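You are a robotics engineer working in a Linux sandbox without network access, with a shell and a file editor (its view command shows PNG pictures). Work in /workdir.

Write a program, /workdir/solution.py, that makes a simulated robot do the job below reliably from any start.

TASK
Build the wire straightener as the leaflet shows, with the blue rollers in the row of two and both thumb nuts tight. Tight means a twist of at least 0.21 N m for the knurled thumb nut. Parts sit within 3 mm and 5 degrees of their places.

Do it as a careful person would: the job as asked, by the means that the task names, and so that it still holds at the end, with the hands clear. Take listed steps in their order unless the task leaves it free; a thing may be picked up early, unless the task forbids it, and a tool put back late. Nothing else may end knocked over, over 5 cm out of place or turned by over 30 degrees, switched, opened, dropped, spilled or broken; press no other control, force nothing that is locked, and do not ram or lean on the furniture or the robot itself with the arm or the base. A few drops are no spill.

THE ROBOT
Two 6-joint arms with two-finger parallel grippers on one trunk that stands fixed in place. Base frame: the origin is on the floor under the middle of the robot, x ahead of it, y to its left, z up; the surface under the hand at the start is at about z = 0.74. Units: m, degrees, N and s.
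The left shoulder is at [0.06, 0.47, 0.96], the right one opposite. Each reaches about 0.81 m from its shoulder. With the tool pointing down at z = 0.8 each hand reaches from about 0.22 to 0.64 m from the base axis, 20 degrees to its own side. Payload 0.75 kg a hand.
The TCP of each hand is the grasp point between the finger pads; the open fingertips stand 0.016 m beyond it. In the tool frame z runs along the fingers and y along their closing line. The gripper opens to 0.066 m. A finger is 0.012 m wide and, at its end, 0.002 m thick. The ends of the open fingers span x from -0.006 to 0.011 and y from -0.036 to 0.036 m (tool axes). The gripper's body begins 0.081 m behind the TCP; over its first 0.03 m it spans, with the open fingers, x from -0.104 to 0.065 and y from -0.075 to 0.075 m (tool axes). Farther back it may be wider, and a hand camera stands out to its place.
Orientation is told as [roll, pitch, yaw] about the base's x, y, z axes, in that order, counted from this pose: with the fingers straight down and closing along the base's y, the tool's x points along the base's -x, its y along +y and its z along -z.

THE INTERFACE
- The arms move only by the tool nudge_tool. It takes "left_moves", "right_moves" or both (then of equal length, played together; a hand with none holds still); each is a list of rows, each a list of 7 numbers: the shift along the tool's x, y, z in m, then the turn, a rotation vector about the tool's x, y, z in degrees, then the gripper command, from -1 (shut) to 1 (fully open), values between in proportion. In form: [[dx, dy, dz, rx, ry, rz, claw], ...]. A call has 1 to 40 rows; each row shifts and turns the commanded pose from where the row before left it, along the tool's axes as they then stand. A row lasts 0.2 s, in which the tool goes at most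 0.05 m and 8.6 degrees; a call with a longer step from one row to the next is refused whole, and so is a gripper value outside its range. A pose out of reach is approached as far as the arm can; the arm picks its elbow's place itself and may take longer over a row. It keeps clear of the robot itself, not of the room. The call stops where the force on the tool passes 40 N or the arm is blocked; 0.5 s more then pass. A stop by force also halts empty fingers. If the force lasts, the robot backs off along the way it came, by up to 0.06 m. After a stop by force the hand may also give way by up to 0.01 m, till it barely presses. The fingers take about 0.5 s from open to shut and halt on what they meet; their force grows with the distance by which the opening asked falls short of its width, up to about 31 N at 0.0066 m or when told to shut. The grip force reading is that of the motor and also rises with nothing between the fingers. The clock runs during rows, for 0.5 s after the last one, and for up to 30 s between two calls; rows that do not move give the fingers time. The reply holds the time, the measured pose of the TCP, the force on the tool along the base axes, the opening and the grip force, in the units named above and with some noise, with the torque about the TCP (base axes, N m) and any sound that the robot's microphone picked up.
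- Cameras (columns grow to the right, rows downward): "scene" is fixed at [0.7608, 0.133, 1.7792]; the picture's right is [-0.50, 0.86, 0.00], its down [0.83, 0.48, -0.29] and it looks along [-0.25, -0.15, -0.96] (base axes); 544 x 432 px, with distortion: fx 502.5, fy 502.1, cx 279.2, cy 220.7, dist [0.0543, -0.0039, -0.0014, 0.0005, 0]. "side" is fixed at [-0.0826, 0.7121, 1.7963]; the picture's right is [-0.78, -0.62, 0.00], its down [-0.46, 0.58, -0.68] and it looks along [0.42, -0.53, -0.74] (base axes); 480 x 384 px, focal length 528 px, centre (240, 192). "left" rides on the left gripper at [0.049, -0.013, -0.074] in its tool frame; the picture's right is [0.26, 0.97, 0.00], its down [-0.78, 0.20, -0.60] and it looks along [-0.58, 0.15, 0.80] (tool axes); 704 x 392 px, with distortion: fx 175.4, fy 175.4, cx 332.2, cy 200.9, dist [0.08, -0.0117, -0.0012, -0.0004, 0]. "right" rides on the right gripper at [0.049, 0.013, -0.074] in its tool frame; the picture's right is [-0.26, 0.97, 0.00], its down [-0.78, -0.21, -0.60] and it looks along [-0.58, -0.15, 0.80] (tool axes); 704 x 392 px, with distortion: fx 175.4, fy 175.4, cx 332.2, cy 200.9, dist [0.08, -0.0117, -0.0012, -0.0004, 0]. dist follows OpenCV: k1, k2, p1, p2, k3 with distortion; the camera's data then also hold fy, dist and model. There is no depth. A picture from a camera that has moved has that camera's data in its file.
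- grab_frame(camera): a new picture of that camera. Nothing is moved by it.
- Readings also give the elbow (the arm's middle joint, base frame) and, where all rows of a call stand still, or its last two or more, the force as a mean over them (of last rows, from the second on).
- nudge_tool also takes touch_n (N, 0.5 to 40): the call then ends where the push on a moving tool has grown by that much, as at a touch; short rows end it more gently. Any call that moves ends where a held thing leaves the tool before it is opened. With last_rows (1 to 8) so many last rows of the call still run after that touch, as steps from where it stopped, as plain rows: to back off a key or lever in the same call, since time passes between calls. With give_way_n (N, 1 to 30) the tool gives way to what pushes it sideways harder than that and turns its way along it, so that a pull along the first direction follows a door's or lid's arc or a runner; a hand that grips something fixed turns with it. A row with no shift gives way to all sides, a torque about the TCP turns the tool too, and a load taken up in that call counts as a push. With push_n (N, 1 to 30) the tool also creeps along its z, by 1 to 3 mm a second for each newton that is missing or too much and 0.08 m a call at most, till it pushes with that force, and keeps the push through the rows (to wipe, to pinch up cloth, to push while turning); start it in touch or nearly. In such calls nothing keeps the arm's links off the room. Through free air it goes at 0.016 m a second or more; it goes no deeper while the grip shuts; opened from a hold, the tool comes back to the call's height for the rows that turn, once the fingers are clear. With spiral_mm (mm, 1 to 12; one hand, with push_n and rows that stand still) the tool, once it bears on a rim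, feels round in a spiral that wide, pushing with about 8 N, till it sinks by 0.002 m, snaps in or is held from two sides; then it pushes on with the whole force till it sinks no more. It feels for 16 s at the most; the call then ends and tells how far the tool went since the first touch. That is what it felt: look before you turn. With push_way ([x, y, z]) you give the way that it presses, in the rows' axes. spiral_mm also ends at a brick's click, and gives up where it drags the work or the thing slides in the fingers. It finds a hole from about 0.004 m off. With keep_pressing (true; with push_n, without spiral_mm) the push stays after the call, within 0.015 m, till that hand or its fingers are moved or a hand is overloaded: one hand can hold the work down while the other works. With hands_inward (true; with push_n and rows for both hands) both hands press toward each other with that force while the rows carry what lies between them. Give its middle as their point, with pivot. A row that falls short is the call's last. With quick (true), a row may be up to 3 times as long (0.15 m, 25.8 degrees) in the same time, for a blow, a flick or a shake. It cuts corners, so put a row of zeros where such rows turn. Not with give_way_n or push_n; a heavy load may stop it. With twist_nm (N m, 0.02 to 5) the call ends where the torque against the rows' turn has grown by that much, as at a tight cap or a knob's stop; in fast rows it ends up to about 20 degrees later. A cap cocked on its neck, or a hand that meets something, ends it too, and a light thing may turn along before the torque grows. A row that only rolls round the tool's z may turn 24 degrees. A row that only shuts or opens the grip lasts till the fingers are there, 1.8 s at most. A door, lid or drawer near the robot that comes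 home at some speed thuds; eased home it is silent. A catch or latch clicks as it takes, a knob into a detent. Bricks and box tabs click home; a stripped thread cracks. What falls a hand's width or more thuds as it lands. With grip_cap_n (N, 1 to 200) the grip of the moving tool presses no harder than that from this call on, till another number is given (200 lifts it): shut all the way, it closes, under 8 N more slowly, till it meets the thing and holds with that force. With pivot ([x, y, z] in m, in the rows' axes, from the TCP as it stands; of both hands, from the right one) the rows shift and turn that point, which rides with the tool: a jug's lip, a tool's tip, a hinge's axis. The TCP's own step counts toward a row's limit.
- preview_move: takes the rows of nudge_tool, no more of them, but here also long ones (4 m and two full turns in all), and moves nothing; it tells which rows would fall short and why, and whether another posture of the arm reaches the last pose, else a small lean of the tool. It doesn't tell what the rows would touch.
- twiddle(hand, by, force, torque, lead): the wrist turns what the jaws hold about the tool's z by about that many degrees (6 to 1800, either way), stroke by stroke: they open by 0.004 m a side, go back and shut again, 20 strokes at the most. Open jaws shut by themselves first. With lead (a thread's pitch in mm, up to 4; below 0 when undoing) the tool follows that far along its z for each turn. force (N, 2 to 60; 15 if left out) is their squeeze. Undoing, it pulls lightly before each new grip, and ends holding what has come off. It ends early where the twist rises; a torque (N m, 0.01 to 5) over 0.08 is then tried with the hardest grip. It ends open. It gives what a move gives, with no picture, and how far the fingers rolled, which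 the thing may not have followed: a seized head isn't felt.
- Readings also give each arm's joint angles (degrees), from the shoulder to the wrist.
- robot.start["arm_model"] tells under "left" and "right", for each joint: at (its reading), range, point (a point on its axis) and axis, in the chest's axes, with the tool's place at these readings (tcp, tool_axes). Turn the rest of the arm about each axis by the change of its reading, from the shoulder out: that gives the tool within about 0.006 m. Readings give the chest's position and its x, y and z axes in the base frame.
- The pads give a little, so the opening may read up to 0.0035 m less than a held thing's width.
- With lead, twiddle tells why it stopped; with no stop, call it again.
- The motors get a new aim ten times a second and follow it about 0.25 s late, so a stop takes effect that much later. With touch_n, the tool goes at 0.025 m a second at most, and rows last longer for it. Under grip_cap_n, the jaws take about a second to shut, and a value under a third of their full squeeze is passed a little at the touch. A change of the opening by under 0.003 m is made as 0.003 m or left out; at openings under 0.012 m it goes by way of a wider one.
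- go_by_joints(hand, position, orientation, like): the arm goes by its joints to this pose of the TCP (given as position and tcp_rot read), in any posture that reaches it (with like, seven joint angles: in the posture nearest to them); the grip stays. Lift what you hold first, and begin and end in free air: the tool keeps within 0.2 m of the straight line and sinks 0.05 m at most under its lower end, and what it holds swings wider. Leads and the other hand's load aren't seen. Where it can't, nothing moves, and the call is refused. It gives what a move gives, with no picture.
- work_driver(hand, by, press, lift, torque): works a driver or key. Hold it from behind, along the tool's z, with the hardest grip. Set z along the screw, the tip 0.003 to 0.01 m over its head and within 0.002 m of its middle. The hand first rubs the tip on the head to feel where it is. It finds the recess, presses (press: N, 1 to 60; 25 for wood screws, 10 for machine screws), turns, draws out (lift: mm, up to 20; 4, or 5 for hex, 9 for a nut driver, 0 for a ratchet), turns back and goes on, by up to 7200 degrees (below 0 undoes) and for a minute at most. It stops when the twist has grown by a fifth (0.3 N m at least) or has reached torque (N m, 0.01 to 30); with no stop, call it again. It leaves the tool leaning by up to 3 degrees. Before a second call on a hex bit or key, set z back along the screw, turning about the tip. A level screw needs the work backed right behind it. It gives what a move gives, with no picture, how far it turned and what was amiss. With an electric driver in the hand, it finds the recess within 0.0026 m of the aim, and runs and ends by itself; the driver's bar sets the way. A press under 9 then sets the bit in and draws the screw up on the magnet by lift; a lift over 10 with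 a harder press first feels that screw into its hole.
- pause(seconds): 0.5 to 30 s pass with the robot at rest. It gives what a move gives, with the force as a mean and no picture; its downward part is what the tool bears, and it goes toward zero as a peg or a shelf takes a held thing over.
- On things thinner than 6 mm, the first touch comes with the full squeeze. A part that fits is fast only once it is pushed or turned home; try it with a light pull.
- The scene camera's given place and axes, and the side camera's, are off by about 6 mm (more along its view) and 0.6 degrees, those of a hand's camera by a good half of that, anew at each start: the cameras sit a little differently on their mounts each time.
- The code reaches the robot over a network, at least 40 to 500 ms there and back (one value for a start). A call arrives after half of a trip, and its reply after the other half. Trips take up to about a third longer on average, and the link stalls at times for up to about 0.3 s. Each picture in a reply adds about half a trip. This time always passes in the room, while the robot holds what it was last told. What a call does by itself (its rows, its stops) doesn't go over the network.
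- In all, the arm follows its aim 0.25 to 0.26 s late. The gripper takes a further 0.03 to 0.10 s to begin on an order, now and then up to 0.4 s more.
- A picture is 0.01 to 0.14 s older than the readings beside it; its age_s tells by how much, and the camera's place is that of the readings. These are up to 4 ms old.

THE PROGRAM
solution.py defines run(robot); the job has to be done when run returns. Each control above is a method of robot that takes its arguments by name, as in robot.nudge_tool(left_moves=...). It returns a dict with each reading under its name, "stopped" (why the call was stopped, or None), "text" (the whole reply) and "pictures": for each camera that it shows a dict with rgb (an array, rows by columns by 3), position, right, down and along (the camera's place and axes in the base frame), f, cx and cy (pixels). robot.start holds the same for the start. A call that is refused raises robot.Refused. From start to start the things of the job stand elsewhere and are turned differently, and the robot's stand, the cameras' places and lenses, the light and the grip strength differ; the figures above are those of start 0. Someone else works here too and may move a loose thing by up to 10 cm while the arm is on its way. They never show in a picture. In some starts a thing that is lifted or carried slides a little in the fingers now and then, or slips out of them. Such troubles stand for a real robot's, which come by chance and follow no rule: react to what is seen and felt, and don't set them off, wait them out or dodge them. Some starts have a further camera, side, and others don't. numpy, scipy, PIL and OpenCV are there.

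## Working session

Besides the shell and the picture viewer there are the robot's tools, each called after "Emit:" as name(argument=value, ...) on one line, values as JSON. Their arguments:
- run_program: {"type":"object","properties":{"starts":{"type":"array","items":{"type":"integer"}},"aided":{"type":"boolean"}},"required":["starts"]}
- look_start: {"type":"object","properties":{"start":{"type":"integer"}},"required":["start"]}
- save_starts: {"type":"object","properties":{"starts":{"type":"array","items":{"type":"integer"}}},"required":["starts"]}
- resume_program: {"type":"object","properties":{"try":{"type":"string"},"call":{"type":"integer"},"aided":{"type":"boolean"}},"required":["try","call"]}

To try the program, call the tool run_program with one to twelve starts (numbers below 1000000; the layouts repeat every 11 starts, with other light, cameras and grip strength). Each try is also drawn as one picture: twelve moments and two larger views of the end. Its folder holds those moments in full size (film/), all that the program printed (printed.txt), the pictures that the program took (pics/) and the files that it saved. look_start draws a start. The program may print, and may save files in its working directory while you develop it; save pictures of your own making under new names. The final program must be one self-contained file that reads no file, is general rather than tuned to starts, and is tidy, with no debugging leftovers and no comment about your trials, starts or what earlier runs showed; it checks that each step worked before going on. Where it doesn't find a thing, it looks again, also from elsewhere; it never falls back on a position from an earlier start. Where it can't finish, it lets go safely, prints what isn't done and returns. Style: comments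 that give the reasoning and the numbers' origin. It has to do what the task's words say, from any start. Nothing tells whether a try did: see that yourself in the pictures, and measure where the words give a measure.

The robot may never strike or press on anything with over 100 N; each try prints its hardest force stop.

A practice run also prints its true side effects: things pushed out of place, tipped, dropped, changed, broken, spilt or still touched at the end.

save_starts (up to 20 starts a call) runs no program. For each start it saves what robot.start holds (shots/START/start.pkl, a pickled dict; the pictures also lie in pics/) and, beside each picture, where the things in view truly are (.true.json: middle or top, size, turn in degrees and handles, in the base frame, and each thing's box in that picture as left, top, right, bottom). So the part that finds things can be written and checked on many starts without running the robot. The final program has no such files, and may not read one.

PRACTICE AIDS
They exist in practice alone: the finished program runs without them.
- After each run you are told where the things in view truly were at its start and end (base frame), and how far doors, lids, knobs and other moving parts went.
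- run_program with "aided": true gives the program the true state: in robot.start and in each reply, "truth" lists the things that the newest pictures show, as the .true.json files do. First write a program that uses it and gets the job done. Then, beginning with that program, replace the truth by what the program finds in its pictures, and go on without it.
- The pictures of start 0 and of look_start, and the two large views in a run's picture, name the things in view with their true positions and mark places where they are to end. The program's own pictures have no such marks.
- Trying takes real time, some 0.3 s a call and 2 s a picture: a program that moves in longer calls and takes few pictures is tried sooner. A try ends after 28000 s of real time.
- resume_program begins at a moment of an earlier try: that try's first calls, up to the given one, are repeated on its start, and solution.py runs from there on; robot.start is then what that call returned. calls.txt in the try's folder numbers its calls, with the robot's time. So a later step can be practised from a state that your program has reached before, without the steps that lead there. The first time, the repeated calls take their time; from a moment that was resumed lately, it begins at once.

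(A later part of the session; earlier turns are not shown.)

Emit:
run_program(starts=[27,29,8,11], aided=true)

```text
start 27: the program ran to its end; ended at 1421 s after 1055 calls; force stops 0; side effects: none; picture: runs/017_start27/film.png
truly, at the start (base frame, m): straightener base middle [0.546, -0.059, 0.77], turned 36.0 degrees; steel axle middle [0.561, 0.343, 0.762], turned 64.0 degrees; flanged bronze bush middle [0.491, 0.354, 0.749], turned 6.0 degrees; white guide roller middle [0.493, -0.193, 0.748], turned -78.0 degrees; steel axle middle [0.438, 0.223, 0.748], turned 52.0 degrees; flanged bronze bush middle [0.561, 0.166, 0.768], turned 6.0 degrees; white guide roller middle [0.444, -0.362, 0.748], turned 117.0 degrees; steel axle middle [0.713, 0.358, 0.748], turned -88.0 degrees; flanged bronze bush middle [0.614, 0.243, 0.768], turned 74.0 degrees; white guide roller middle [0.588, -0.431, 0.766], turned 53.0 degrees; steel axle middle [0.57, 0.03, 0.748], turned 149.0 degrees; flanged bronze bush middle [0.455, 0.101, 0.749], turned 43.0 degrees; blue guide roller middle [0.588, -0.361, 0.766], turned -75.0 degrees; steel axle middle [0.693, 0.194, 0.762], turned -112.0 degrees; flanged bronze bush middle [0.676, 0.29, 0.768], turned 39.0 degrees; blue guide roller middle [0.571, -0.238, 0.748], turned 46.0 degrees
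truly, at the end (base frame, m): straightener base middle [0.36, -0.104, 0.77], turned 34.0 degrees; steel axle middle [0.561, 0.343, 0.762], turned 64.0 degrees; flanged bronze bush middle [0.491, 0.354, 0.749], turned 6.0 degrees; white guide roller middle [0.493, -0.193, 0.748], turned -78.0 degrees; steel axle middle [0.438, 0.223, 0.748], turned 52.0 degrees; flanged bronze bush middle [0.561, 0.166, 0.768], turned 6.0 degrees; white guide roller middle [0.444, -0.362, 0.748], turned 117.0 degrees; steel axle middle [0.713, 0.358, 0.748], turned -88.0 degrees; flanged bronze bush middle [0.614, 0.243, 0.768], turned 74.0 degrees; white guide roller middle [0.589, -0.431, 0.766], turned 53.0 degrees; steel axle middle [0.57, 0.03, 0.748], turned 149.0 degrees; flanged bronze bush middle [0.455, 0.101, 0.749], turned 43.0 degrees; blue guide roller middle [0.589, -0.36, 0.766], turned -75.0 degrees; steel axle middle [0.693, 0.194, 0.762], turned -112.0 degrees; flanged bronze bush middle [0.676, 0.29, 0.768], turned 39.0 degrees; blue guide roller middle [0.571, -0.237, 0.748], turned 47.0 degrees
Stopped: 30 moves in a row brought no further part into its place
Not done: fitting 2 x thumb nut.

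start 29: the program ran to its end; ended at 664 s after 385 calls; force stops 0; side effects: none; picture: runs/017_start29/film.png
truly, at the start (base frame, m): straightener base middle [0.545, -0.066, 0.77], turned -91.0 degrees; steel axle middle [0.386, 0.261, 0.748], turned -86.0 degrees; flanged bronze bush middle [0.415, 0.156, 0.75], turned 147.0 degrees; white guide roller middle [0.438, -0.227, 0.766], turned 5.0 degrees; steel axle middle [0.42, 0.205, 0.762], turned -58.0 degrees; flanged bronze bush middle [0.565, 0.247, 0.768], turned 154.0 degrees; white guide roller middle [0.445, -0.306, 0.766], turned 87.0 degrees; steel axle middle [0.572, 0.427, 0.748], turned 140.0 degrees; flanged bronze bush middle [0.542, 0.184, 0.768], turned -18.0 degrees; white guide roller middle [0.527, -0.393, 0.766], turned -79.0 degrees; steel axle middle [0.641, 0.229, 0.762], turned -114.0 degrees; flanged bronze bush middle [0.464, 0.132, 0.768], turned 73.0 degrees; blue guide roller middle [0.532, -0.295, 0.766], turned -75.0 degrees; steel axle middle [0.644, 0.33, 0.762], turned 64.0 degrees; flanged bronze bush middle [0.635, 0.11, 0.75], turned 4.0 degrees; blue guide roller middle [0.386, -0.21, 0.748], turned -96.0 degrees
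truly, at the end (base frame, m): straightener base middle [0.414, -0.033, 0.77], turned -21.0 degrees; steel axle middle [0.386, 0.261, 0.748], turned -86.0 degrees; flanged bronze bush middle [0.415, 0.156, 0.75], turned 147.0 degrees; white guide roller middle [0.438, -0.227, 0.766], turned 5.0 degrees; steel axle middle [0.42, 0.205, 0.762], turned -58.0 degrees; flanged bronze bush middle [0.565, 0.247, 0.768], turned 154.0 degrees; white guide roller middle [0.445, -0.306, 0.766], turned 87.0 degrees; steel axle middle [0.572, 0.427, 0.748], turned 140.0 degrees; flanged bronze bush middle [0.542, 0.184, 0.768], turned -18.0 degrees; white guide roller middle [0.527, -0.393, 0.766], turned -79.0 degrees; steel axle middle [0.641, 0.229, 0.762], turned -114.0 degrees; flanged bronze bush middle [0.464, 0.132, 0.768], turned 73.0 degrees; blue guide roller middle [0.532, -0.295, 0.766], turned -75.0 degrees; steel axle middle [0.644, 0.33, 0.762], turned 64.0 degrees; flanged bronze bush middle [0.635, 0.11, 0.75], turned 4.0 degrees; blue guide roller middle [0.386, -0.21, 0.748], turned -96.0 degrees
Stopped: the base cannot be brought within reach
Not done: fitting 2 x thumb nut.

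start 8: the program ran to its end; ended at 849 s after 530 calls; force stops 0; side effects: none; picture: runs/017_start8/film.png
truly, at the start (base frame, m): straightener base middle [0.572, -0.053, 0.77], turned 130.0 degrees; steel axle middle [0.644, 0.285, 0.762], turned -46.0 degrees; flanged bronze bush middle [0.404, 0.292, 0.749], turned -89.0 degrees; white guide roller middle [0.534, -0.235, 0.766], turned 157.0 degrees; steel axle middle [0.509, 0.111, 0.762], turned 144.0 degrees; flanged bronze bush middle [0.594, 0.136, 0.768], turned 12.0 degrees; white guide roller middle [0.47, -0.304, 0.766], turned 172.0 degrees; steel axle middle [0.552, 0.425, 0.748], turned 144.0 degrees; flanged bronze bush middle [0.59, 0.336, 0.768], turned 7.0 degrees; white guide roller middle [0.533, -0.375, 0.766], turned 52.0 degrees; steel axle middle [0.595, 0.393, 0.762], turned 174.0 degrees; flanged bronze bush middle [0.549, 0.196, 0.768], turned -14.0 degrees; blue guide roller middle [0.532, -0.484, 0.758], turned 0.0 degrees; steel axle middle [0.644, 0.138, 0.762], turned -86.0 degrees; flanged bronze bush middle [0.462, 0.092, 0.75], turned -5.0 degrees; blue guide roller middle [0.421, -0.237, 0.758], turned 116.0 degrees
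truly, at the end (base frame, m): straightener base middle [0.354, -0.032, 0.77], turned 179.0 degrees; steel axle middle [0.644, 0.285, 0.762], turned -46.0 degrees; flanged bronze bush middle [0.404, 0.292, 0.749], turned -89.0 degrees; white guide roller middle [0.535, -0.235, 0.766], turned 158.0 degrees; steel axle middle [0.509, 0.111, 0.762], turned 144.0 degrees; flanged bronze bush middle [0.594, 0.136, 0.768], turned 12.0 degrees; white guide roller middle [0.47, -0.304, 0.766], turned 172.0 degrees; steel axle middle [0.552, 0.425, 0.748], turned 144.0 degrees; flanged bronze bush middle [0.59, 0.336, 0.768], turned 7.0 degrees; white guide roller middle [0.533, -0.375, 0.766], turned 52.0 degrees; steel axle middle [0.595, 0.393, 0.762], turned 174.0 degrees; flanged bronze bush middle [0.549, 0.196, 0.768], turned -14.0 degrees; blue guide roller middle [0.532, -0.484, 0.758], turned 0.0 degrees; steel axle middle [0.644, 0.138, 0.762], turned -86.0 degrees; flanged bronze bush middle [0.462, 0.092, 0.75], turned -5.0 degrees; blue guide roller middle [0.421, -0.237, 0.758], turned 116.0 degrees
Stopped: the base cannot be brought within reach
Not done: fitting 2 x thumb nut.

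start 11: the program ran to its end; ended at 818 s after 396 calls; force stops 0; side effects: none; picture: runs/017_start11/film.png
truly, at the start (base frame, m): straightener base middle [0.504, -0.013, 0.77], turned -74.0 degrees; steel axle middle [0.576, 0.393, 0.762], turned -8.0 degrees; flanged bronze bush middle [0.444, 0.262, 0.768], turned 22.0 degrees; white guide roller middle [0.532, -0.225, 0.766], turned 158.0 degrees; steel axle middle [0.644, 0.267, 0.762], turned -125.0 degrees; flanged bronze bush middle [0.438, 0.371, 0.768], turned 150.0 degrees; white guide roller middle [0.432, -0.269, 0.766], turned -94.0 degrees; steel axle middle [0.641, 0.198, 0.762], turned 25.0 degrees; flanged bronze bush middle [0.587, 0.187, 0.768], turned 121.0 degrees; white guide roller middle [0.532, -0.365, 0.766], turned 53.0 degrees; steel axle middle [0.643, 0.39, 0.762], turned 133.0 degrees; flanged bronze bush middle [0.558, 0.144, 0.768], turned 68.0 degrees; blue guide roller middle [0.496, -0.293, 0.766], turned -153.0 degrees; steel axle middle [0.673, 0.157, 0.748], turned 78.0 degrees; flanged bronze bush middle [0.415, 0.199, 0.75], turned -53.0 degrees; blue guide roller middle [0.45, -0.191, 0.766], turned 46.0 degrees
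truly, at the end (base frame, m): straightener base middle [0.386, -0.014, 0.77], turned -13.0 degrees; steel axle middle [0.576, 0.393, 0.762], turned -8.0 degrees; flanged bronze bush middle [0.444, 0.262, 0.768], turned 22.0 degrees; white guide roller middle [0.532, -0.225, 0.766], turned 158.0 degrees; steel axle middle [0.644, 0.267, 0.762], turned -125.0 degrees; flanged bronze bush middle [0.438, 0.371, 0.768], turned 150.0 degrees; white guide roller middle [0.432, -0.269, 0.766], turned -94.0 degrees; steel axle middle [0.641, 0.198, 0.762], turned 25.0 degrees; flanged bronze bush middle [0.587, 0.187, 0.768], turned 121.0 degrees; white guide roller middle [0.532, -0.365, 0.766], turned 53.0 degrees; steel axle middle [0.643, 0.39, 0.762], turned 133.0 degrees; flanged bronze bush middle [0.558, 0.144, 0.768], turned 68.0 degrees; blue guide roller middle [0.496, -0.293, 0.766], turned -153.0 degrees; steel axle middle [0.673, 0.157, 0.748], turned 78.0 degrees; flanged bronze bush middle [0.415, 0.199, 0.75], turned -53.0 degrees; blue guide roller middle [0.45, -0.191, 0.766], turned 46.0 degrees
Stopped: the base cannot be brought within reach
Not done: fitting 2 x thumb nut.
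```

```bash
cd /workdir; ls runs | tail -8; wc -l dev/src/*.py; for d in runs/017_start*; do echo == $d; ls $d | head -30; done
```

```text
015_start8
015_start9
016_start10
016_start29
017_start11
017_start27
017_start29
017_start8
    78 dev/src/a_geometry.py
   204 dev/src/b_shapes.py
   158 dev/src/c_kinematics.py
   429 dev/src/d_vision.py
   157 dev/src/e_arm.py
   199 dev/src/f_room.py
   363 dev/src/g_job.py
   510 dev/src/h_build.py
     8 dev/src/i_run.py
  2106 total
== runs/017_start11
calls.txt
cp123.pkl
cp150.pkl
cp163.pkl
cp282.pkl
cp296.pkl
cp395.pkl
cp76.pkl
end.pkl
film
film.png
log.pkl
moves.pkl
notes.txt
pics
printed.txt
solution.py
== runs/017_start27
calls.txt
cp1013.pkl
cp1019.pkl
cp1033.pkl
cp1039.pkl
cp122.pkl
cp129.pkl
cp136.pkl
cp162.pkl
cp178.pkl
cp312.pkl
cp448.pkl
cp573.pkl
cp699.pkl
cp76.pkl
cp809.pkl
cp823.pkl
cp860.pkl
cp878.pkl
cp903.pkl
cp917.pkl
cp919.pkl
cp933.pkl
cp939.pkl
cp953.pkl
cp959.pkl
cp973.pkl
cp979.pkl
cp993.pkl
cp999.pkl
== runs/017_start29
calls.txt
cp116.pkl
cp157.pkl
cp183.pkl
cp200.pkl
cp276.pkl
cp311.pkl
cp325.pkl
cp347.pkl
cp384.pkl
cp76.pkl
end.pkl
film
film.png
log.pkl
moves.pkl
notes.txt
pics
printed.txt
solution.py
== runs/017_start8
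calls.txt
cp123.pkl
cp149.pkl
cp164.pkl
cp308.pkl
cp407.pkl
cp421.pkl
cp529.pkl
cp76.pkl
end.pkl
film
film.png
log.pkl
moves.pkl
notes.txt
pics
printed.txt
solution.py
```

```bash
cd /workdir; cat dev/src/h_build.py
```

```text
# ============================================================================ taking up and putting down

Plan = namedtuple('Plan', 'cost side hold part stance direct', defaults=(np.inf,) + (None,) * 5)
SPARE_ROOM = {'left': np.array([0.34, 0.22, TABLE]), 'right': np.array([0.34, -0.26, TABLE])}


class Handler(Workplace):
    """Takes parts up, puts them aside and tows the base."""

    def seat_stance(self, side, hold, seat, things):
        if by_its_ends(hold) or abs(slant_of(hold)) > (4 if hold.kind == 'nut' else 66):
            return Stance()
        return stance(side, hold, seat.raised(0.002), width_of(hold) + 0.006, things, carrying=True)

    def plan(self, parts, seat=None, ignoring=()):
        """The cheapest way to take one of the parts, for that seat or else to put it aside."""
        kind, best = parts[0].kind, Plan()
        things = [thing for thing in self.things() if thing not in ignoring]
        at_seat = [thing for thing in things if [thing] != parts]
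        for skewed in (False, True):
            # Of the turned parts, only one that lies on its side can swing round between the fingers.
            these = [part for part in parts if not skewed or kind == 'plate' or abs(part.R[2, 2]) < 0.4]
            options = []
            for side, hold in itertools.product(SIGN, holds(kind, skewed) if these and best.cost == np.inf else ()):
                then = squeezed(hold)
                direct = self.seat_stance(side, then, seat, at_seat).cost if seat and not (skewed and kind == 'plate') else np.inf
                # Held far from its middle, the plate would sag in the fingers.
                unsafe = (skew_of(hold) / 4) ** 2 + (norm(hold.p - PAD) / 0.02) ** 2 if kind == 'plate' else (skew_of(hold) / 20) ** 2
                onward = min(direct, detour_cost(then))
                options.append((onward + unsafe + (slant_of(then) / 90) ** 2, side, hold, onward == direct))
            for onward, side, hold, direct in sorted(options, key=lambda option: option[0]):
                for part in these if onward < best.cost else ():
                    pose = stance(side, hold, part, opening_for(hold), [thing for thing in things if thing is not part])
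                    if onward + pose.cost < best.cost:
                        best = Plan(onward + pose.cost, side, hold, part, pose, direct)
        return best

    def doubt(self, part):
        """Forget the part and look closely at where it was."""
        self.loose.remove(part)
        if part.kind == 'plate':
            return self.measure_plate(part)
        self.look_around(part.p, 0.03)
        if not any(norm(other.p - part.p) < 0.03 for other in self.loose if other.kind == part.kind):
            self.false_finds[part.kind].append(part.p)
            if part.sure:               # it was there, so it has been moved
                self.look_around(part.p, 0.13)

    def take(self, parts, seat=None):
        """Take one of the parts up and give the plan for that; None if a closer look came first."""
        plan = self.plan(parts, seat)
        part = plan.part or min(parts, key=lambda part: part.sure)
        self.note('plan', part.kind, part.p * 1e3, deg(part.tilt), part.sure, plan.cost, plan.side, plan.hold and slant_of(plan.hold), plan.direct)
        if not part.sure:
            return self.doubt(part)
        if not plan.part:
            return self.make_room(parts)
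        arm, opening = self.arms[plan.side], opening_for(plan.hold)
        arm.open_to(opening)
        self.travel(arm, plan.stance.p + 0.035 * EZ, plan.stance.R)
        # Seen from the posture of the grasp, the errors of the arm's model all but cancel.
        seen = self.seen_again(part, [arm.look()])
        if seen.score < 0.75:
            return self.doubt(part)
        self.loose[self.loose.index(part)] = seen
        pose = stance(arm.side, plan.hold, seen, opening, self.things(but=seen), [plan.stance.spin])
        if pose.cost == np.inf or norm(seen.p - part.p) > 0.008:
            return None
        over = pose.p + 0.023 * EZ
        arm.play(arm.path_to(over, pose.R, 0.01) + arm.path_to(pose.p, pose.R, 0.007, (over, pose.R)))
        arm.settle(pose.p, pose.R, 0.0012, 2)
        hold = seen.inside(*arm.pose)
        arm.grip(0)
        self.note('gripped', arm.gap * 1e3, (hold.p - plan.hold.p) * 1e3)
        if not -0.0045 < arm.gap - width_of(plan.hold) < 0.007:
            arm.grip(opening)
            seen.sure = False
            raise Miss(f'the fingers missed the {NAME[part.kind]}', seen.p)
        arm.held = squeezed(hold)
        self.loose.remove(seen)
        return plan

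    def make_room(self, parts):
        """None of the parts can be taken: put aside the nearest neighbour that is in the way and can be."""
        others = [other for other in self.loose if other not in parts and other.kind != 'plate']
        near = sorted(others, key=lambda other: min(norm(other.p - part.p) for part in parts))[:4]
        for group in [[other] for other in near] + [near]:
            if self.plan(parts, ignoring=group).part:
                for other in group:
                    if self.plan([other]).part:
                        return self.clear_away(other)
        for part in parts:
            part.sure = False
        raise Miss(f'the {NAME[parts[0].kind]} is out of reach', parts[0].p)

    def clear_away(self, part, keep_off=()):
        plan = self.take([part])
        if plan:
            self.put_aside(self.arms[plan.side], keep_off)

    def free_spots(self, side, keep_off):
        """Places on the bare table near the arm, the roomiest first."""
        spots = (SPARE_ROOM[side] + lattice(np.arange(-0.06, 0.061, 0.03), np.arange(-0.12, 0.181, 0.03), [0.01])).reshape(-1, 3)
        room = np.min([thing.distance(spots) for thing in self.things() + list(keep_off)], 0)
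        return spots[np.argsort(0.15 * norm(spots - SPARE_ROOM[side], axis=1) - np.minimum(room, 0.07))[:6]]

    def put_down_options(self, side, hold, spot):
        """The cost and tool pose of each way to put the part down there, and how it will then rest."""
        things, gap = self.things(), width_of(hold) + 0.008
        if stands_up(hold, slack=4):
            part = Thing(hold.kind, spot, rz(np.pi / 2)).resting_on(TABLE)
            righted = hold.at(hold.p, ry(-rad(tilt_left(hold)) * (hold.kind != 'axle')) @ hold.R)
            pose = stance(side, righted, part.raised(0.003), gap, things, carrying=True)
            yield pose.cost, pose, part
        elif hold.kind != 'plate':
            for way in rad(np.arange(0, 360, 20)):
                part = Thing(hold.kind, spot, rz(way) @ ry(rad(RESTING[hold.kind][1]))).resting_on(TABLE)
                pose = stance(side, hold, part.raised(0.003), gap, things, carrying=True)
                # Lay it so that it can be stood up from the next hold.
                onward = [detour_cost(head_up(then)) + stance(side, then, part, opening_for(then), things).cost
                          for then in holds(hold.kind, False) if pose.cost < np.inf and stands_up(head_up(then))]
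                yield pose.cost + min(onward + [20]), pose, part

    def put_aside(self, arm, keep_off=()):
        for spot in self.free_spots(arm.side, keep_off):
            cost, pose, part = min(self.put_down_options(arm.side, arm.held, spot), key=lambda option: option[0])
            if cost < np.inf:
                break
        else:
            raise Trouble(f'there is no room to put the {NAME[arm.held.kind]} down')
        self.travel(arm, pose.p + 0.025 * EZ, pose.R)
        self.check_hold(arm, arm.look())
        p = pose.p + EZ * (TABLE - arm.held.carried(pose.p, pose.R).foot)
        arm.line(p, pose.R, 0.006, touching=True)
        if arm.load.foot > TABLE + 0.001:
            arm.line(p - 0.001 * EZ, pose.R, 0.003, touching=True)
        part = part.at(np.r_[arm.load.p[:2], part.p[2]], part.R)
        self.note('aside', part.kind, part.p * 1e3, deg(arm.load.tilt), (arm.load.foot - TABLE) * 1e3)
        part.sure = True
        arm.let_go()
        self.loose.append(part)
        arm.line(p + 0.04 * EZ, pose.R, 0.01)

    def check_hold(self, arm, view):
        """Measure how the part sits in the fingers; it may have slid."""
        R = view.tool[1]
        axes = np.kron(np.eye(2), R)
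        load, fits = arm.held.carried(*view.tool), []
        for slide in (1, 3):
            prior = axes @ np.diag(np.r_[0.0015 * slide, 0.0006, 0.001 * slide, rad([0.7, 2 * slide, 0.7])] ** 2) @ axes.T
            seen = load.nudged(locate(load, [view], prior)[0])
            fits.append((quality(seen, [view])[0] - 0.03 * slide, seen))
            if fits[0][0] > 0.55:
                break
        edges, seen = max(fits, key=lambda fit: fit[0])
        hold = seen.inside(*view.tool)
        self.note('hold', edges, (hold.p - arm.held.p) * 1e3, deg(turn_of(hold.R @ arm.held.R.T)))
        if edges > 0.3:
            arm.held = hold

    # ------------------------------------------------------------------------ towing

    def plan_tow(self):
        """The best way to pull the base by one of its posts to where both hands can work on it."""
        base, options = self.base, []
        goals = lattice(np.arange(0.285, 0.48, 0.015), np.arange(-0.2, 0.08, 0.015), [DECK]).reshape(-1, 1, 1, 3)
        t, bows = np.linspace(0, 1, 17)[:, None], np.linspace(-1.2, 1.2, 7)[:, None, None]
        for end, post in enumerate(self.posts):
            chord = goals - post.p
            ways = (post.p + t * chord + t * (1 - t) * bows * np.cross(EZ, chord)).reshape(-1, len(t), 3)
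            backs, steps = towed(unit(base.p - post.p), ways), np.diff(ways, axis=1)
            pushed = (unit(steps) * backs[:, 1:]).sum(2).max(1)         # a pushed trailer jackknifes
            costs = 4 * (awkwardness(ways[:, -1] + 0.094 * backs[:, -1], backs[:, -1]) ** 2).sum(0)
            costs += 3 * norm(steps, axis=2).sum(1)
            bent = 1 - (unit(steps[:, 0]) * unit(steps[:, -1])).sum(1)
            costs += np.where((pushed > 0.35) | (ways[..., 0].min(1) < 0.28), np.inf, bent / 2)
            options += [(costs[k], end, ways[k], backs[k]) for k in np.argsort(costs)[:150] if costs[k] < np.inf]
        outline, best = base.shape.skin[base.shape.skin[:, 2] == 0][::5] - 0.005 * EZ, (np.inf,)
        parts = [part for part in self.loose if part.kind != 'plate']
        for cost, end, way, backs in sorted(options, key=lambda option: option[0]):
            if cost > best[0]:
                break
            poses = [base.at(p + 0.094 * back, rz(azimuth(back) + np.pi * end)) for p, back in zip(way[::2], backs[::2])]
            # What lies close by at the start is in the way only if the base comes closer still.
            swept = np.array([pose.world(outline) for pose in poses])
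            for thing in self.trays + self.fixtures[1:2]:
                gaps = thing.distance(swept).min(1)
                cost += (max(min(gaps[0], 0.012) - gaps.min(), 0) / 0.008) ** 2
            gaps = np.array([pose.distance(np.reshape([np.r_[part.p[:2], 0.75] for part in parts], (-1, 3))) for pose in poses])
            in_the_way = [part for part, gap in zip(parts, gaps.T) if gap.min() < min(gap[0] - 0.004, part.shape.radius + 0.012)]
            cost += 1.2 * len(in_the_way)
            post = Thing('post', way[0], rz(azimuth(way[len(way) // 2] - way[0])))
            for side, slant in itertools.product(SIGN, (0, 15, 28)) if cost < best[0] else ():
                # The pads' faces take the pull, so the fingers close along it.
                pose = stance(side, across('post', slant), post, 0.036, self.things(), rad([90, 70, 110, -90, -70, -110]))
                if pose.cost < np.inf:
                    total = cost + pose.cost / 2 + reach_cost(side, pose.p + way[-1] - way[0], pose.R) + (side == 'right') / 2
                    if total < best[0]:
                        best = total, self.arms[side], pose, way, poses, in_the_way
        if best[0] == np.inf:
            raise Trouble('the base cannot be brought within reach')
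        self.note('tow', best[0], best[1].side, best[3][0] * 1e3, best[3][-1] * 1e3, best[4][-1].p * 1e3, deg(azimuth(best[4][-1].R[:, 0])), awkwardness(best[4][-1].p, best[4][-1].R[:, 0]), [part.kind for part in best[5]])
        return best[1:]

    def tow(self, arm, pose, way):
        arm.open_to(0.036)
        self.travel(arm, pose.p + 0.05 * EZ, pose.R)
        base = self.sight(arm.look(), 'base')
        if not base:
            return
        error = min(base.world(POSTS) - way[0], key=norm)
        points = pose.p + way - way[0] + error * np.linspace(1, 0, len(way))[:, None]
        arm.line(points[0], pose.R, 0.012)
        arm.grip(0)
        # Under the base's drag the soft joints trail by several degrees: lead them by what they trail.
        lead, aim = np.zeros(6), arm.q
        for point in np.r_[points[1:], points[-1:]]:
            goal = self.cal.joints(arm.side, point, pose.R)
            p, R = chain(arm.side, goal + lead)[:2]
            last, aim = aim, joints_for(arm.side, np.maximum(p, [NEAREST_X, -1, 0]), R)
            if arm.gap < 0.008 or not arm.play([(last + aim) / 2, aim], touching=True):
                break
            lead = aim - goal + 0.6 * (goal - arm.q)
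            self.note('towing', (arm.pose[0] - point) * 1e3, deg(lead), arm.gap * 1e3)
        arm.let_go()
        arm.grip(0.04)

    def bring_base_near(self):
        """Where it starts, neither hand can stand upright over both posts, as turning a nut needs."""
        arm, pose, way, poses, in_the_way = self.plan_tow()
        if in_the_way:
            return self.clear_away(in_the_way[0], poses)
        self.tow(arm, pose, way)
        self.find_base_again()


# ============================================================================ building

# The height of each part's middle over the base's top, and the heights over that seat at which
# its bore or pin meets a rim on the way down.
SEATS = {'axle': (0.0105, (0.012,)), 'bush': (0.014, (0.029, 0.02)), 'white': (0.015, (0.026, 0.017)),
         'blue': (0.015, (0.026, 0.017)), 'plate': (0.0275, (0.0175, 0.009)), 'nut': (0.038, (0.011,))}
# The leaflet's steps.
STEPS = [('axle', HOLES), ('bush', HOLES), ('white', HOLES[:3]), ('blue', HOLES[3:]), ('plate', np.zeros((1, 3))), ('nut', POSTS)]
# Side steps for feeling a part onto its place: a sunflower pattern out to 4.5 mm along the camera's
# line of sight, where a picture tells least, and to 2.5 mm across it.
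SIDE_STEPS = np.sqrt(np.arange(16))[:, None] * heading(np.pi + 2.4 * np.arange(-1, 15)) * [0.00115, 0.00065, 0]
SWING = 140                             # degrees to each side that the wrist rolls when it turns a nut
TIGHT, TIGHTENED = 0.21, 0.33           # N m: the twist asked for, and the one aimed at


class Builder(Handler):
    """Goes through the leaflet's steps."""

    def __init__(self, robot):
        super().__init__(robot)
        self.to_tighten = []            # the fitted nuts that have yet to pass a twist test
        self.to_look_at = []            # places where something went wrong

    def open_places(self):
        """The places of the first unfinished step, the farthest from the hand first so that it never reaches over a part."""
        for kind, spots in STEPS:
            done = [part.p for part in self.fitted if part.kind == kind]
            places = [Thing(kind, spot + SEATS[kind][0] * EZ) for spot in spots if all(norm((p - spot)[:2]) > 0.01 for p in done)]
            if places:
                shoulder = SHOULDER['left' if kind in ('axle', 'bush') else 'right']
                return sorted(places, key=lambda place: -norm(self.base.world(place.p) - shoulder))
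        return []

    def build(self):
        most, idle = 0, 0
        while self.open_places() or self.to_tighten:
            self.note('checkpoint')
            try:
                self.next_move()
            except Miss as miss:
                self.note('MISS', miss, miss.where * 1e3)
                self.to_look_at.append(miss.where)
            most, idle = max(most, len(self.fitted)), 0 if len(self.fitted) > most else idle + 1
            if idle > 30:
                raise Trouble('30 moves in a row brought no further part into its place')

    def next_move(self):
        laden = [arm for arm in self.arms.values() if arm.held]
        if laden:
            self.put_aside(laden[0])
        elif self.to_look_at:
            self.look_around(self.to_look_at.pop(), 0.12)
        elif awkwardness(self.base.p, self.base.R[:, 0]).max() > 1:
            self.bring_base_near()
        elif self.to_tighten:
            self.screw_down(self.to_tighten[0])
        else:
            self.fit(self.open_places()[0])

    def finish(self):
        """Put down whatever is still held, take the hands away and tell what is left to do."""
        for arm in self.arms.values():
            try:
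                if arm.held:
                    self.put_aside(arm)
                self.park(arm)
            except (Trouble, Miss, self.robot.Refused) as trouble:
                print(f'The {arm.side} hand was not cleared: {trouble}.')
        left = {kind: len(spots) - sum(part.kind == kind for part in self.fitted) for kind, spots in STEPS}
        undone = [f'fitting {count} x {NAME[kind]}' for kind, count in left.items() if count]
        undone += ['tightening a thumb nut'] * bool(self.to_tighten)
        print(f'Not done: {", ".join(undone)}.' if undone else 'The straightener is built and both thumb nuts are tight.')

    def fit(self, place):
        """One move toward getting a part of that kind to its place."""
        # What has fallen on the base has to come off it first.
        strays = [part for part in self.loose if self.base.distance(np.r_[part.p[:2], 0.75]) < 0.01 and part.p[2] > DECK]
        if strays and strays[0].kind != place.kind:
            return self.clear_away(strays[0])
        parts = strays[:1] or [part for part in self.loose if part.kind == place.kind]
        if not parts:
            return self.search(place.kind)
        plan = self.take(parts, place.carried(self.base.p, self.base.R))
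        if plan and plan.direct:
            self.insert(self.arms[plan.side], place)

    def peep(self, arm, p, R):
        """The side step from the tool pose p, R that lets the camera see past a held plate or nut."""
        steps = {'plate': [(0, -0.055 * SIGN[arm.side], 0), (0, 0.075 * SIGN[arm.side], 0)],
                 'nut': [(-0.03, 0, 0), (-0.015, 0.025, 0), (-0.015, -0.025, 0)]}.get(arm.held.kind, [])
        steps = [R @ step * [1, 1, 0] for step in steps]
        return next((step for step in steps if reach_cost(arm.side, p + step, R, 0) < np.inf), np.zeros(3))

    def line_up(self, arm, place):
        """Hover by the place until one picture has both the held part and the base where they should be.

        Gives the seat and the tool's axes for it, or None if the base has gone.
        """
        above = (SEATS[place.kind][1][0] + 0.012) * EZ
        seat = place.carried(self.base.p, self.base.R)
        pose = self.seat_stance(arm.side, arm.held, seat, self.things())
        if pose.cost == np.inf:
            raise Miss(f'the {NAME[place.kind]} lies badly in the fingers', seat.p)
        R = wound_back(arm.side, seat.p) if place.kind == 'nut' else pose.R
        step = self.peep(arm, seat.p + above - R @ arm.held.p, R)
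        self.travel(arm, seat.p + above + step - R @ arm.held.p, R)
        for _ in range(4):
            view = arm.look()
            self.check_hold(arm, view)
            hidden = len(visible_edges(self.base, view, self.built + [arm.load])[0]) < 40
            base = self.sight(view, 'base') or (self.base if hidden else None)
            if not base:
                self.put_aside(arm)
                return self.find_base_again()
            if self.seat_stance(arm.side, arm.held, seat, self.things()).cost == np.inf:
                raise Miss(f'the {NAME[place.kind]} has slid in the fingers', seat.p)
            seat = place.carried(base.p, base.R)
            if place.kind == 'plate':
                R = seat.R @ arm.held.R.T
            elif place.kind != 'nut':
                R = turn_onto(R @ arm.held.R[:, 2], EZ) @ R
            self.note('hover', (arm.load.p - seat.p - above - step) * 1e3, deg(arm.load.tilt))
            if norm(arm.load.p - seat.p - above - step) < 0.008 and norm(turn_of(R @ arm.pose[1].T)) < rad(4):
                break
            arm.line(seat.p + above + step - R @ arm.held.p, R, 0.008)
        if step.any():
            arm.line(seat.p + above - R @ arm.held.p, R, 0.012)
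        return seat, R

    def press(self, arm, p, R, rim):
        """Bring the held part exactly over p, 3 mm above the rim, and go down to 11 mm below it.

        On the rim the soft joints make that about 10 N: enough to slide in over a chamfer.
        """
        over = p + (rim + 0.003) * EZ - R @ arm.held.p
        arm.line(over, R, 0.005)
        arm.settle(over, R, 0.0007)
        before = arm.load.p - p
        arm.line(over - 0.014 * EZ, R, 0.003, touching=True)
        self.note('peck', rim * 1e3, before * 1e3, (arm.load.p - p) * 1e3)
        return arm.load.p[2] - p[2]

    def lower(self, arm, seat, R):
        """Feel the part down past each rim, a step aside each time it stays on one."""
        line_of_sight = rz(azimuth(R @ (arm.held.p - MOUNT[arm.side][0])))
        for rim in SEATS[seat.kind][1]:
            if not any(self.press(arm, seat.p + line_of_sight @ step, R, rim) < rim - 0.005 for step in SIDE_STEPS):
                return False
        for deeper in (0.003, 0.007, 0.011):
            arm.line(np.r_[arm.load.p[:2], seat.p[2] - deeper] - R @ arm.held.p, R, 0.004, touching=True)
            self.note('down', (arm.load.p - seat.p) * 1e3)
            if arm.load.p[2] - seat.p[2] < 0.0015:
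                break
        return True

    def insert(self, arm, place):
        for _ in range(2):
            lined_up = self.line_up(arm, place)
            if not lined_up:
                return
            if place.kind == 'nut':
                return self.start_nut(arm, place, *lined_up)
            if self.lower(arm, *lined_up):
                break
        else:
            raise Miss(f'the {NAME[place.kind]} did not go on', lined_up[0].p)
        arm.let_go()
        p, R = arm.pose
        arm.line(p + 0.05 * EZ, R, 0.012)
        self.check_seated(arm, place)

    def on_seat(self, place, views):
        """The part as the views have it on or over its seat, by how much it is too high, and how well its edges fit."""
        base = ([self.sight(view, 'base') for view in views][-1] or self.base) if len(views) == 1 else self.base
        seat, others = place.carried(base.p, base.R), [base] * (place.kind != 'axle')
        others += [part.carried(base.p, base.R) for part in self.fitted if part is not place]
        raised = [seat.raised(z) for z in np.arange(0, SEATS[place.kind][1][0] + 0.002, 0.002)]
        moves = np.pad(lattice(*[np.linspace(-0.001, 0.001, 3)] * 2).reshape(-1, 2), ((0, 0), (0, 4)))
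        part = max(raised, key=lambda part: match(part, views, moves, 0.8, others, 29).max())
        part = part.nudged(fit_edges(part, views, spread(0.0006, 0.001, 1, 0.3), [2, 2], others)[0])
        self.note('seated', part.kind, (part.p - seat.p) * 1e3, deg(part.tilt), *quality(part, views, others))
        return part, part.p[2] - seat.p[2], quality(part, views, others)[0]

    def inspect(self, arm, place):
        """`on_seat` from where the hand is and, unless all looks well from there, from three more sides."""
        part, high, edges = self.on_seat(place, [arm.look()])
        if edges < 0.4 or high > 0.004:
            views = self.look_from(arm, part.p, 0.14, (-35, 30, -40), (0, 35, 0), (35, 30, 40))
            for view in views:
                self.sight(view, 'base')
            return self.on_seat(place, [view.place(self.cal) for view in views]) if views else (part, high, edges)
        return part, high, edges

    def check_seated(self, arm, place):
        """Count the part as fitted if the pictures have it on its seat; stuck higher up, it is loose again."""
        part, high, edges = self.inspect(arm, place)
        if edges < 0.3:
            raise Miss(f'the {NAME[place.kind]} is not on its seat', part.p)
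        if high < 0.004:
            self.fitted.append(place)
        else:
            part.sure = True
            self.loose.append(part)

    # ------------------------------------------------------------------------ the nuts

    def start_nut(self, arm, place, seat, R):
        """Press the nut on the stud's point and turn it, so that the thread has it when it is let go."""
        self.press(arm, seat.p, R, SEATS['nut'][1][0])
        hold, arm.held = arm.held, None
        arm.roll(2 * SWING, 10, twist_nm=0.15)
        self.note('started', (hold.carried(*arm.pose).p - seat.p) * 1e3, hold.p * 1e3, arm.stopped[:60])
        arm.let_go(0.014)
        self.fitted.append(place)
        # Drawing one end of the plate down may ease the other, so the first nut is tested again.
        self.to_tighten = [part for part in self.fitted[::-1] if part.kind == 'nut']

    def stroke(self, arm, seat, angle, step, squeeze, twist):
        """Grip the nut with the wrist wound back, turn it and let go. Tells whether the twist was reached.

        The fingertips stay 4 mm over the plate, where they have all of the knurl at any height of the nut.
        """
        R = wound_back(arm.side, seat.p)
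        p = seat.p - R @ [0.0012, 0, 0.0135]
        arm.line(p, R, 0.008)
        arm.settle(p, R, 0.0008)
        arm.grip(0, grip_cap_n=squeeze)
        if abs(arm.gap - GRIP['nut'][0]) > 0.005:
            return None
        before = SIGN[arm.side] * arm.q[5]; t0 = self.robot.last[arm.side + '_torque'][2]
        arm.roll(angle, step, twist_nm=twist)
        reached, turned = 'twist' in arm.stopped, deg(SIGN[arm.side] * arm.q[5] - before)
        self.note('stroke', reached, turned, (arm.pose[0] - p) * 1e3, arm.gap * 1e3, t0, self.robot.last[arm.side + '_torque'][2], arm.stopped[:90])
        arm.let_go(0.014)
        arm.roll(-turned, 23)
        return reached

    def screw_down(self, place):
        """Run the nut down with a light grip that slips before it can harm the thread, then tighten it slowly."""
        seat = place.carried(self.base.p, self.base.R)
        arm = min(self.arms.values(), key=lambda arm: reach_cost(arm.side, seat.p + 0.013 * EZ, wound_back(arm.side, seat.p), 0.04)
                  + norm(arm.pose[0] - seat.p) + (arm.side == 'left') / 2)
        arm.open_to(0.042)
        self.travel(arm, seat.p + 0.06 * EZ, wound_back(arm.side, seat.p))
        base = self.sight(arm.look(), 'base')
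        if not base:
            self.find_base_again()
            self.travel(arm, place.carried(self.base.p, self.base.R).p + 0.06 * EZ, wound_back(arm.side, seat.p))
            base = self.base
        seat, twist, tight = place.carried(base.p, base.R), TIGHTENED, False
        # The nut comes down in about 6 turns, 8 strokes.
        for _ in range(16):
            down = self.stroke(arm, seat, 2 * SWING, 15, 14, 0.12)
            tight = down and self.stroke(arm, seat, 70, 2, 200, twist)
            if tight or tight is None:
                break
            # The pads of a weak gripper may slip before the twist aimed at.
            twist = max(twist - 0.02 * down, TIGHT + 0.03)
        arm.grip(0.042, grip_cap_n=200)
        arm.line(arm.pose[0] + 0.045 * EZ, arm.pose[1], 0.012)
        part, high, edges = self.inspect(arm, place)
        if edges < 0.3 or not tight and high > 0.007:
            self.fitted.remove(place)
            self.to_tighten.remove(place)
            raise Miss('the thumb nut did not stay on its post', part.p)
        if tight and high < 0.004:
            self.to_tighten.remove(place)


def wound_back(side, p):
    """The tool's axes upright over p, with the wrist ready for a clockwise stroke."""
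    return tool_axes(bearing(side, p), 0, -rad(SWING))
```

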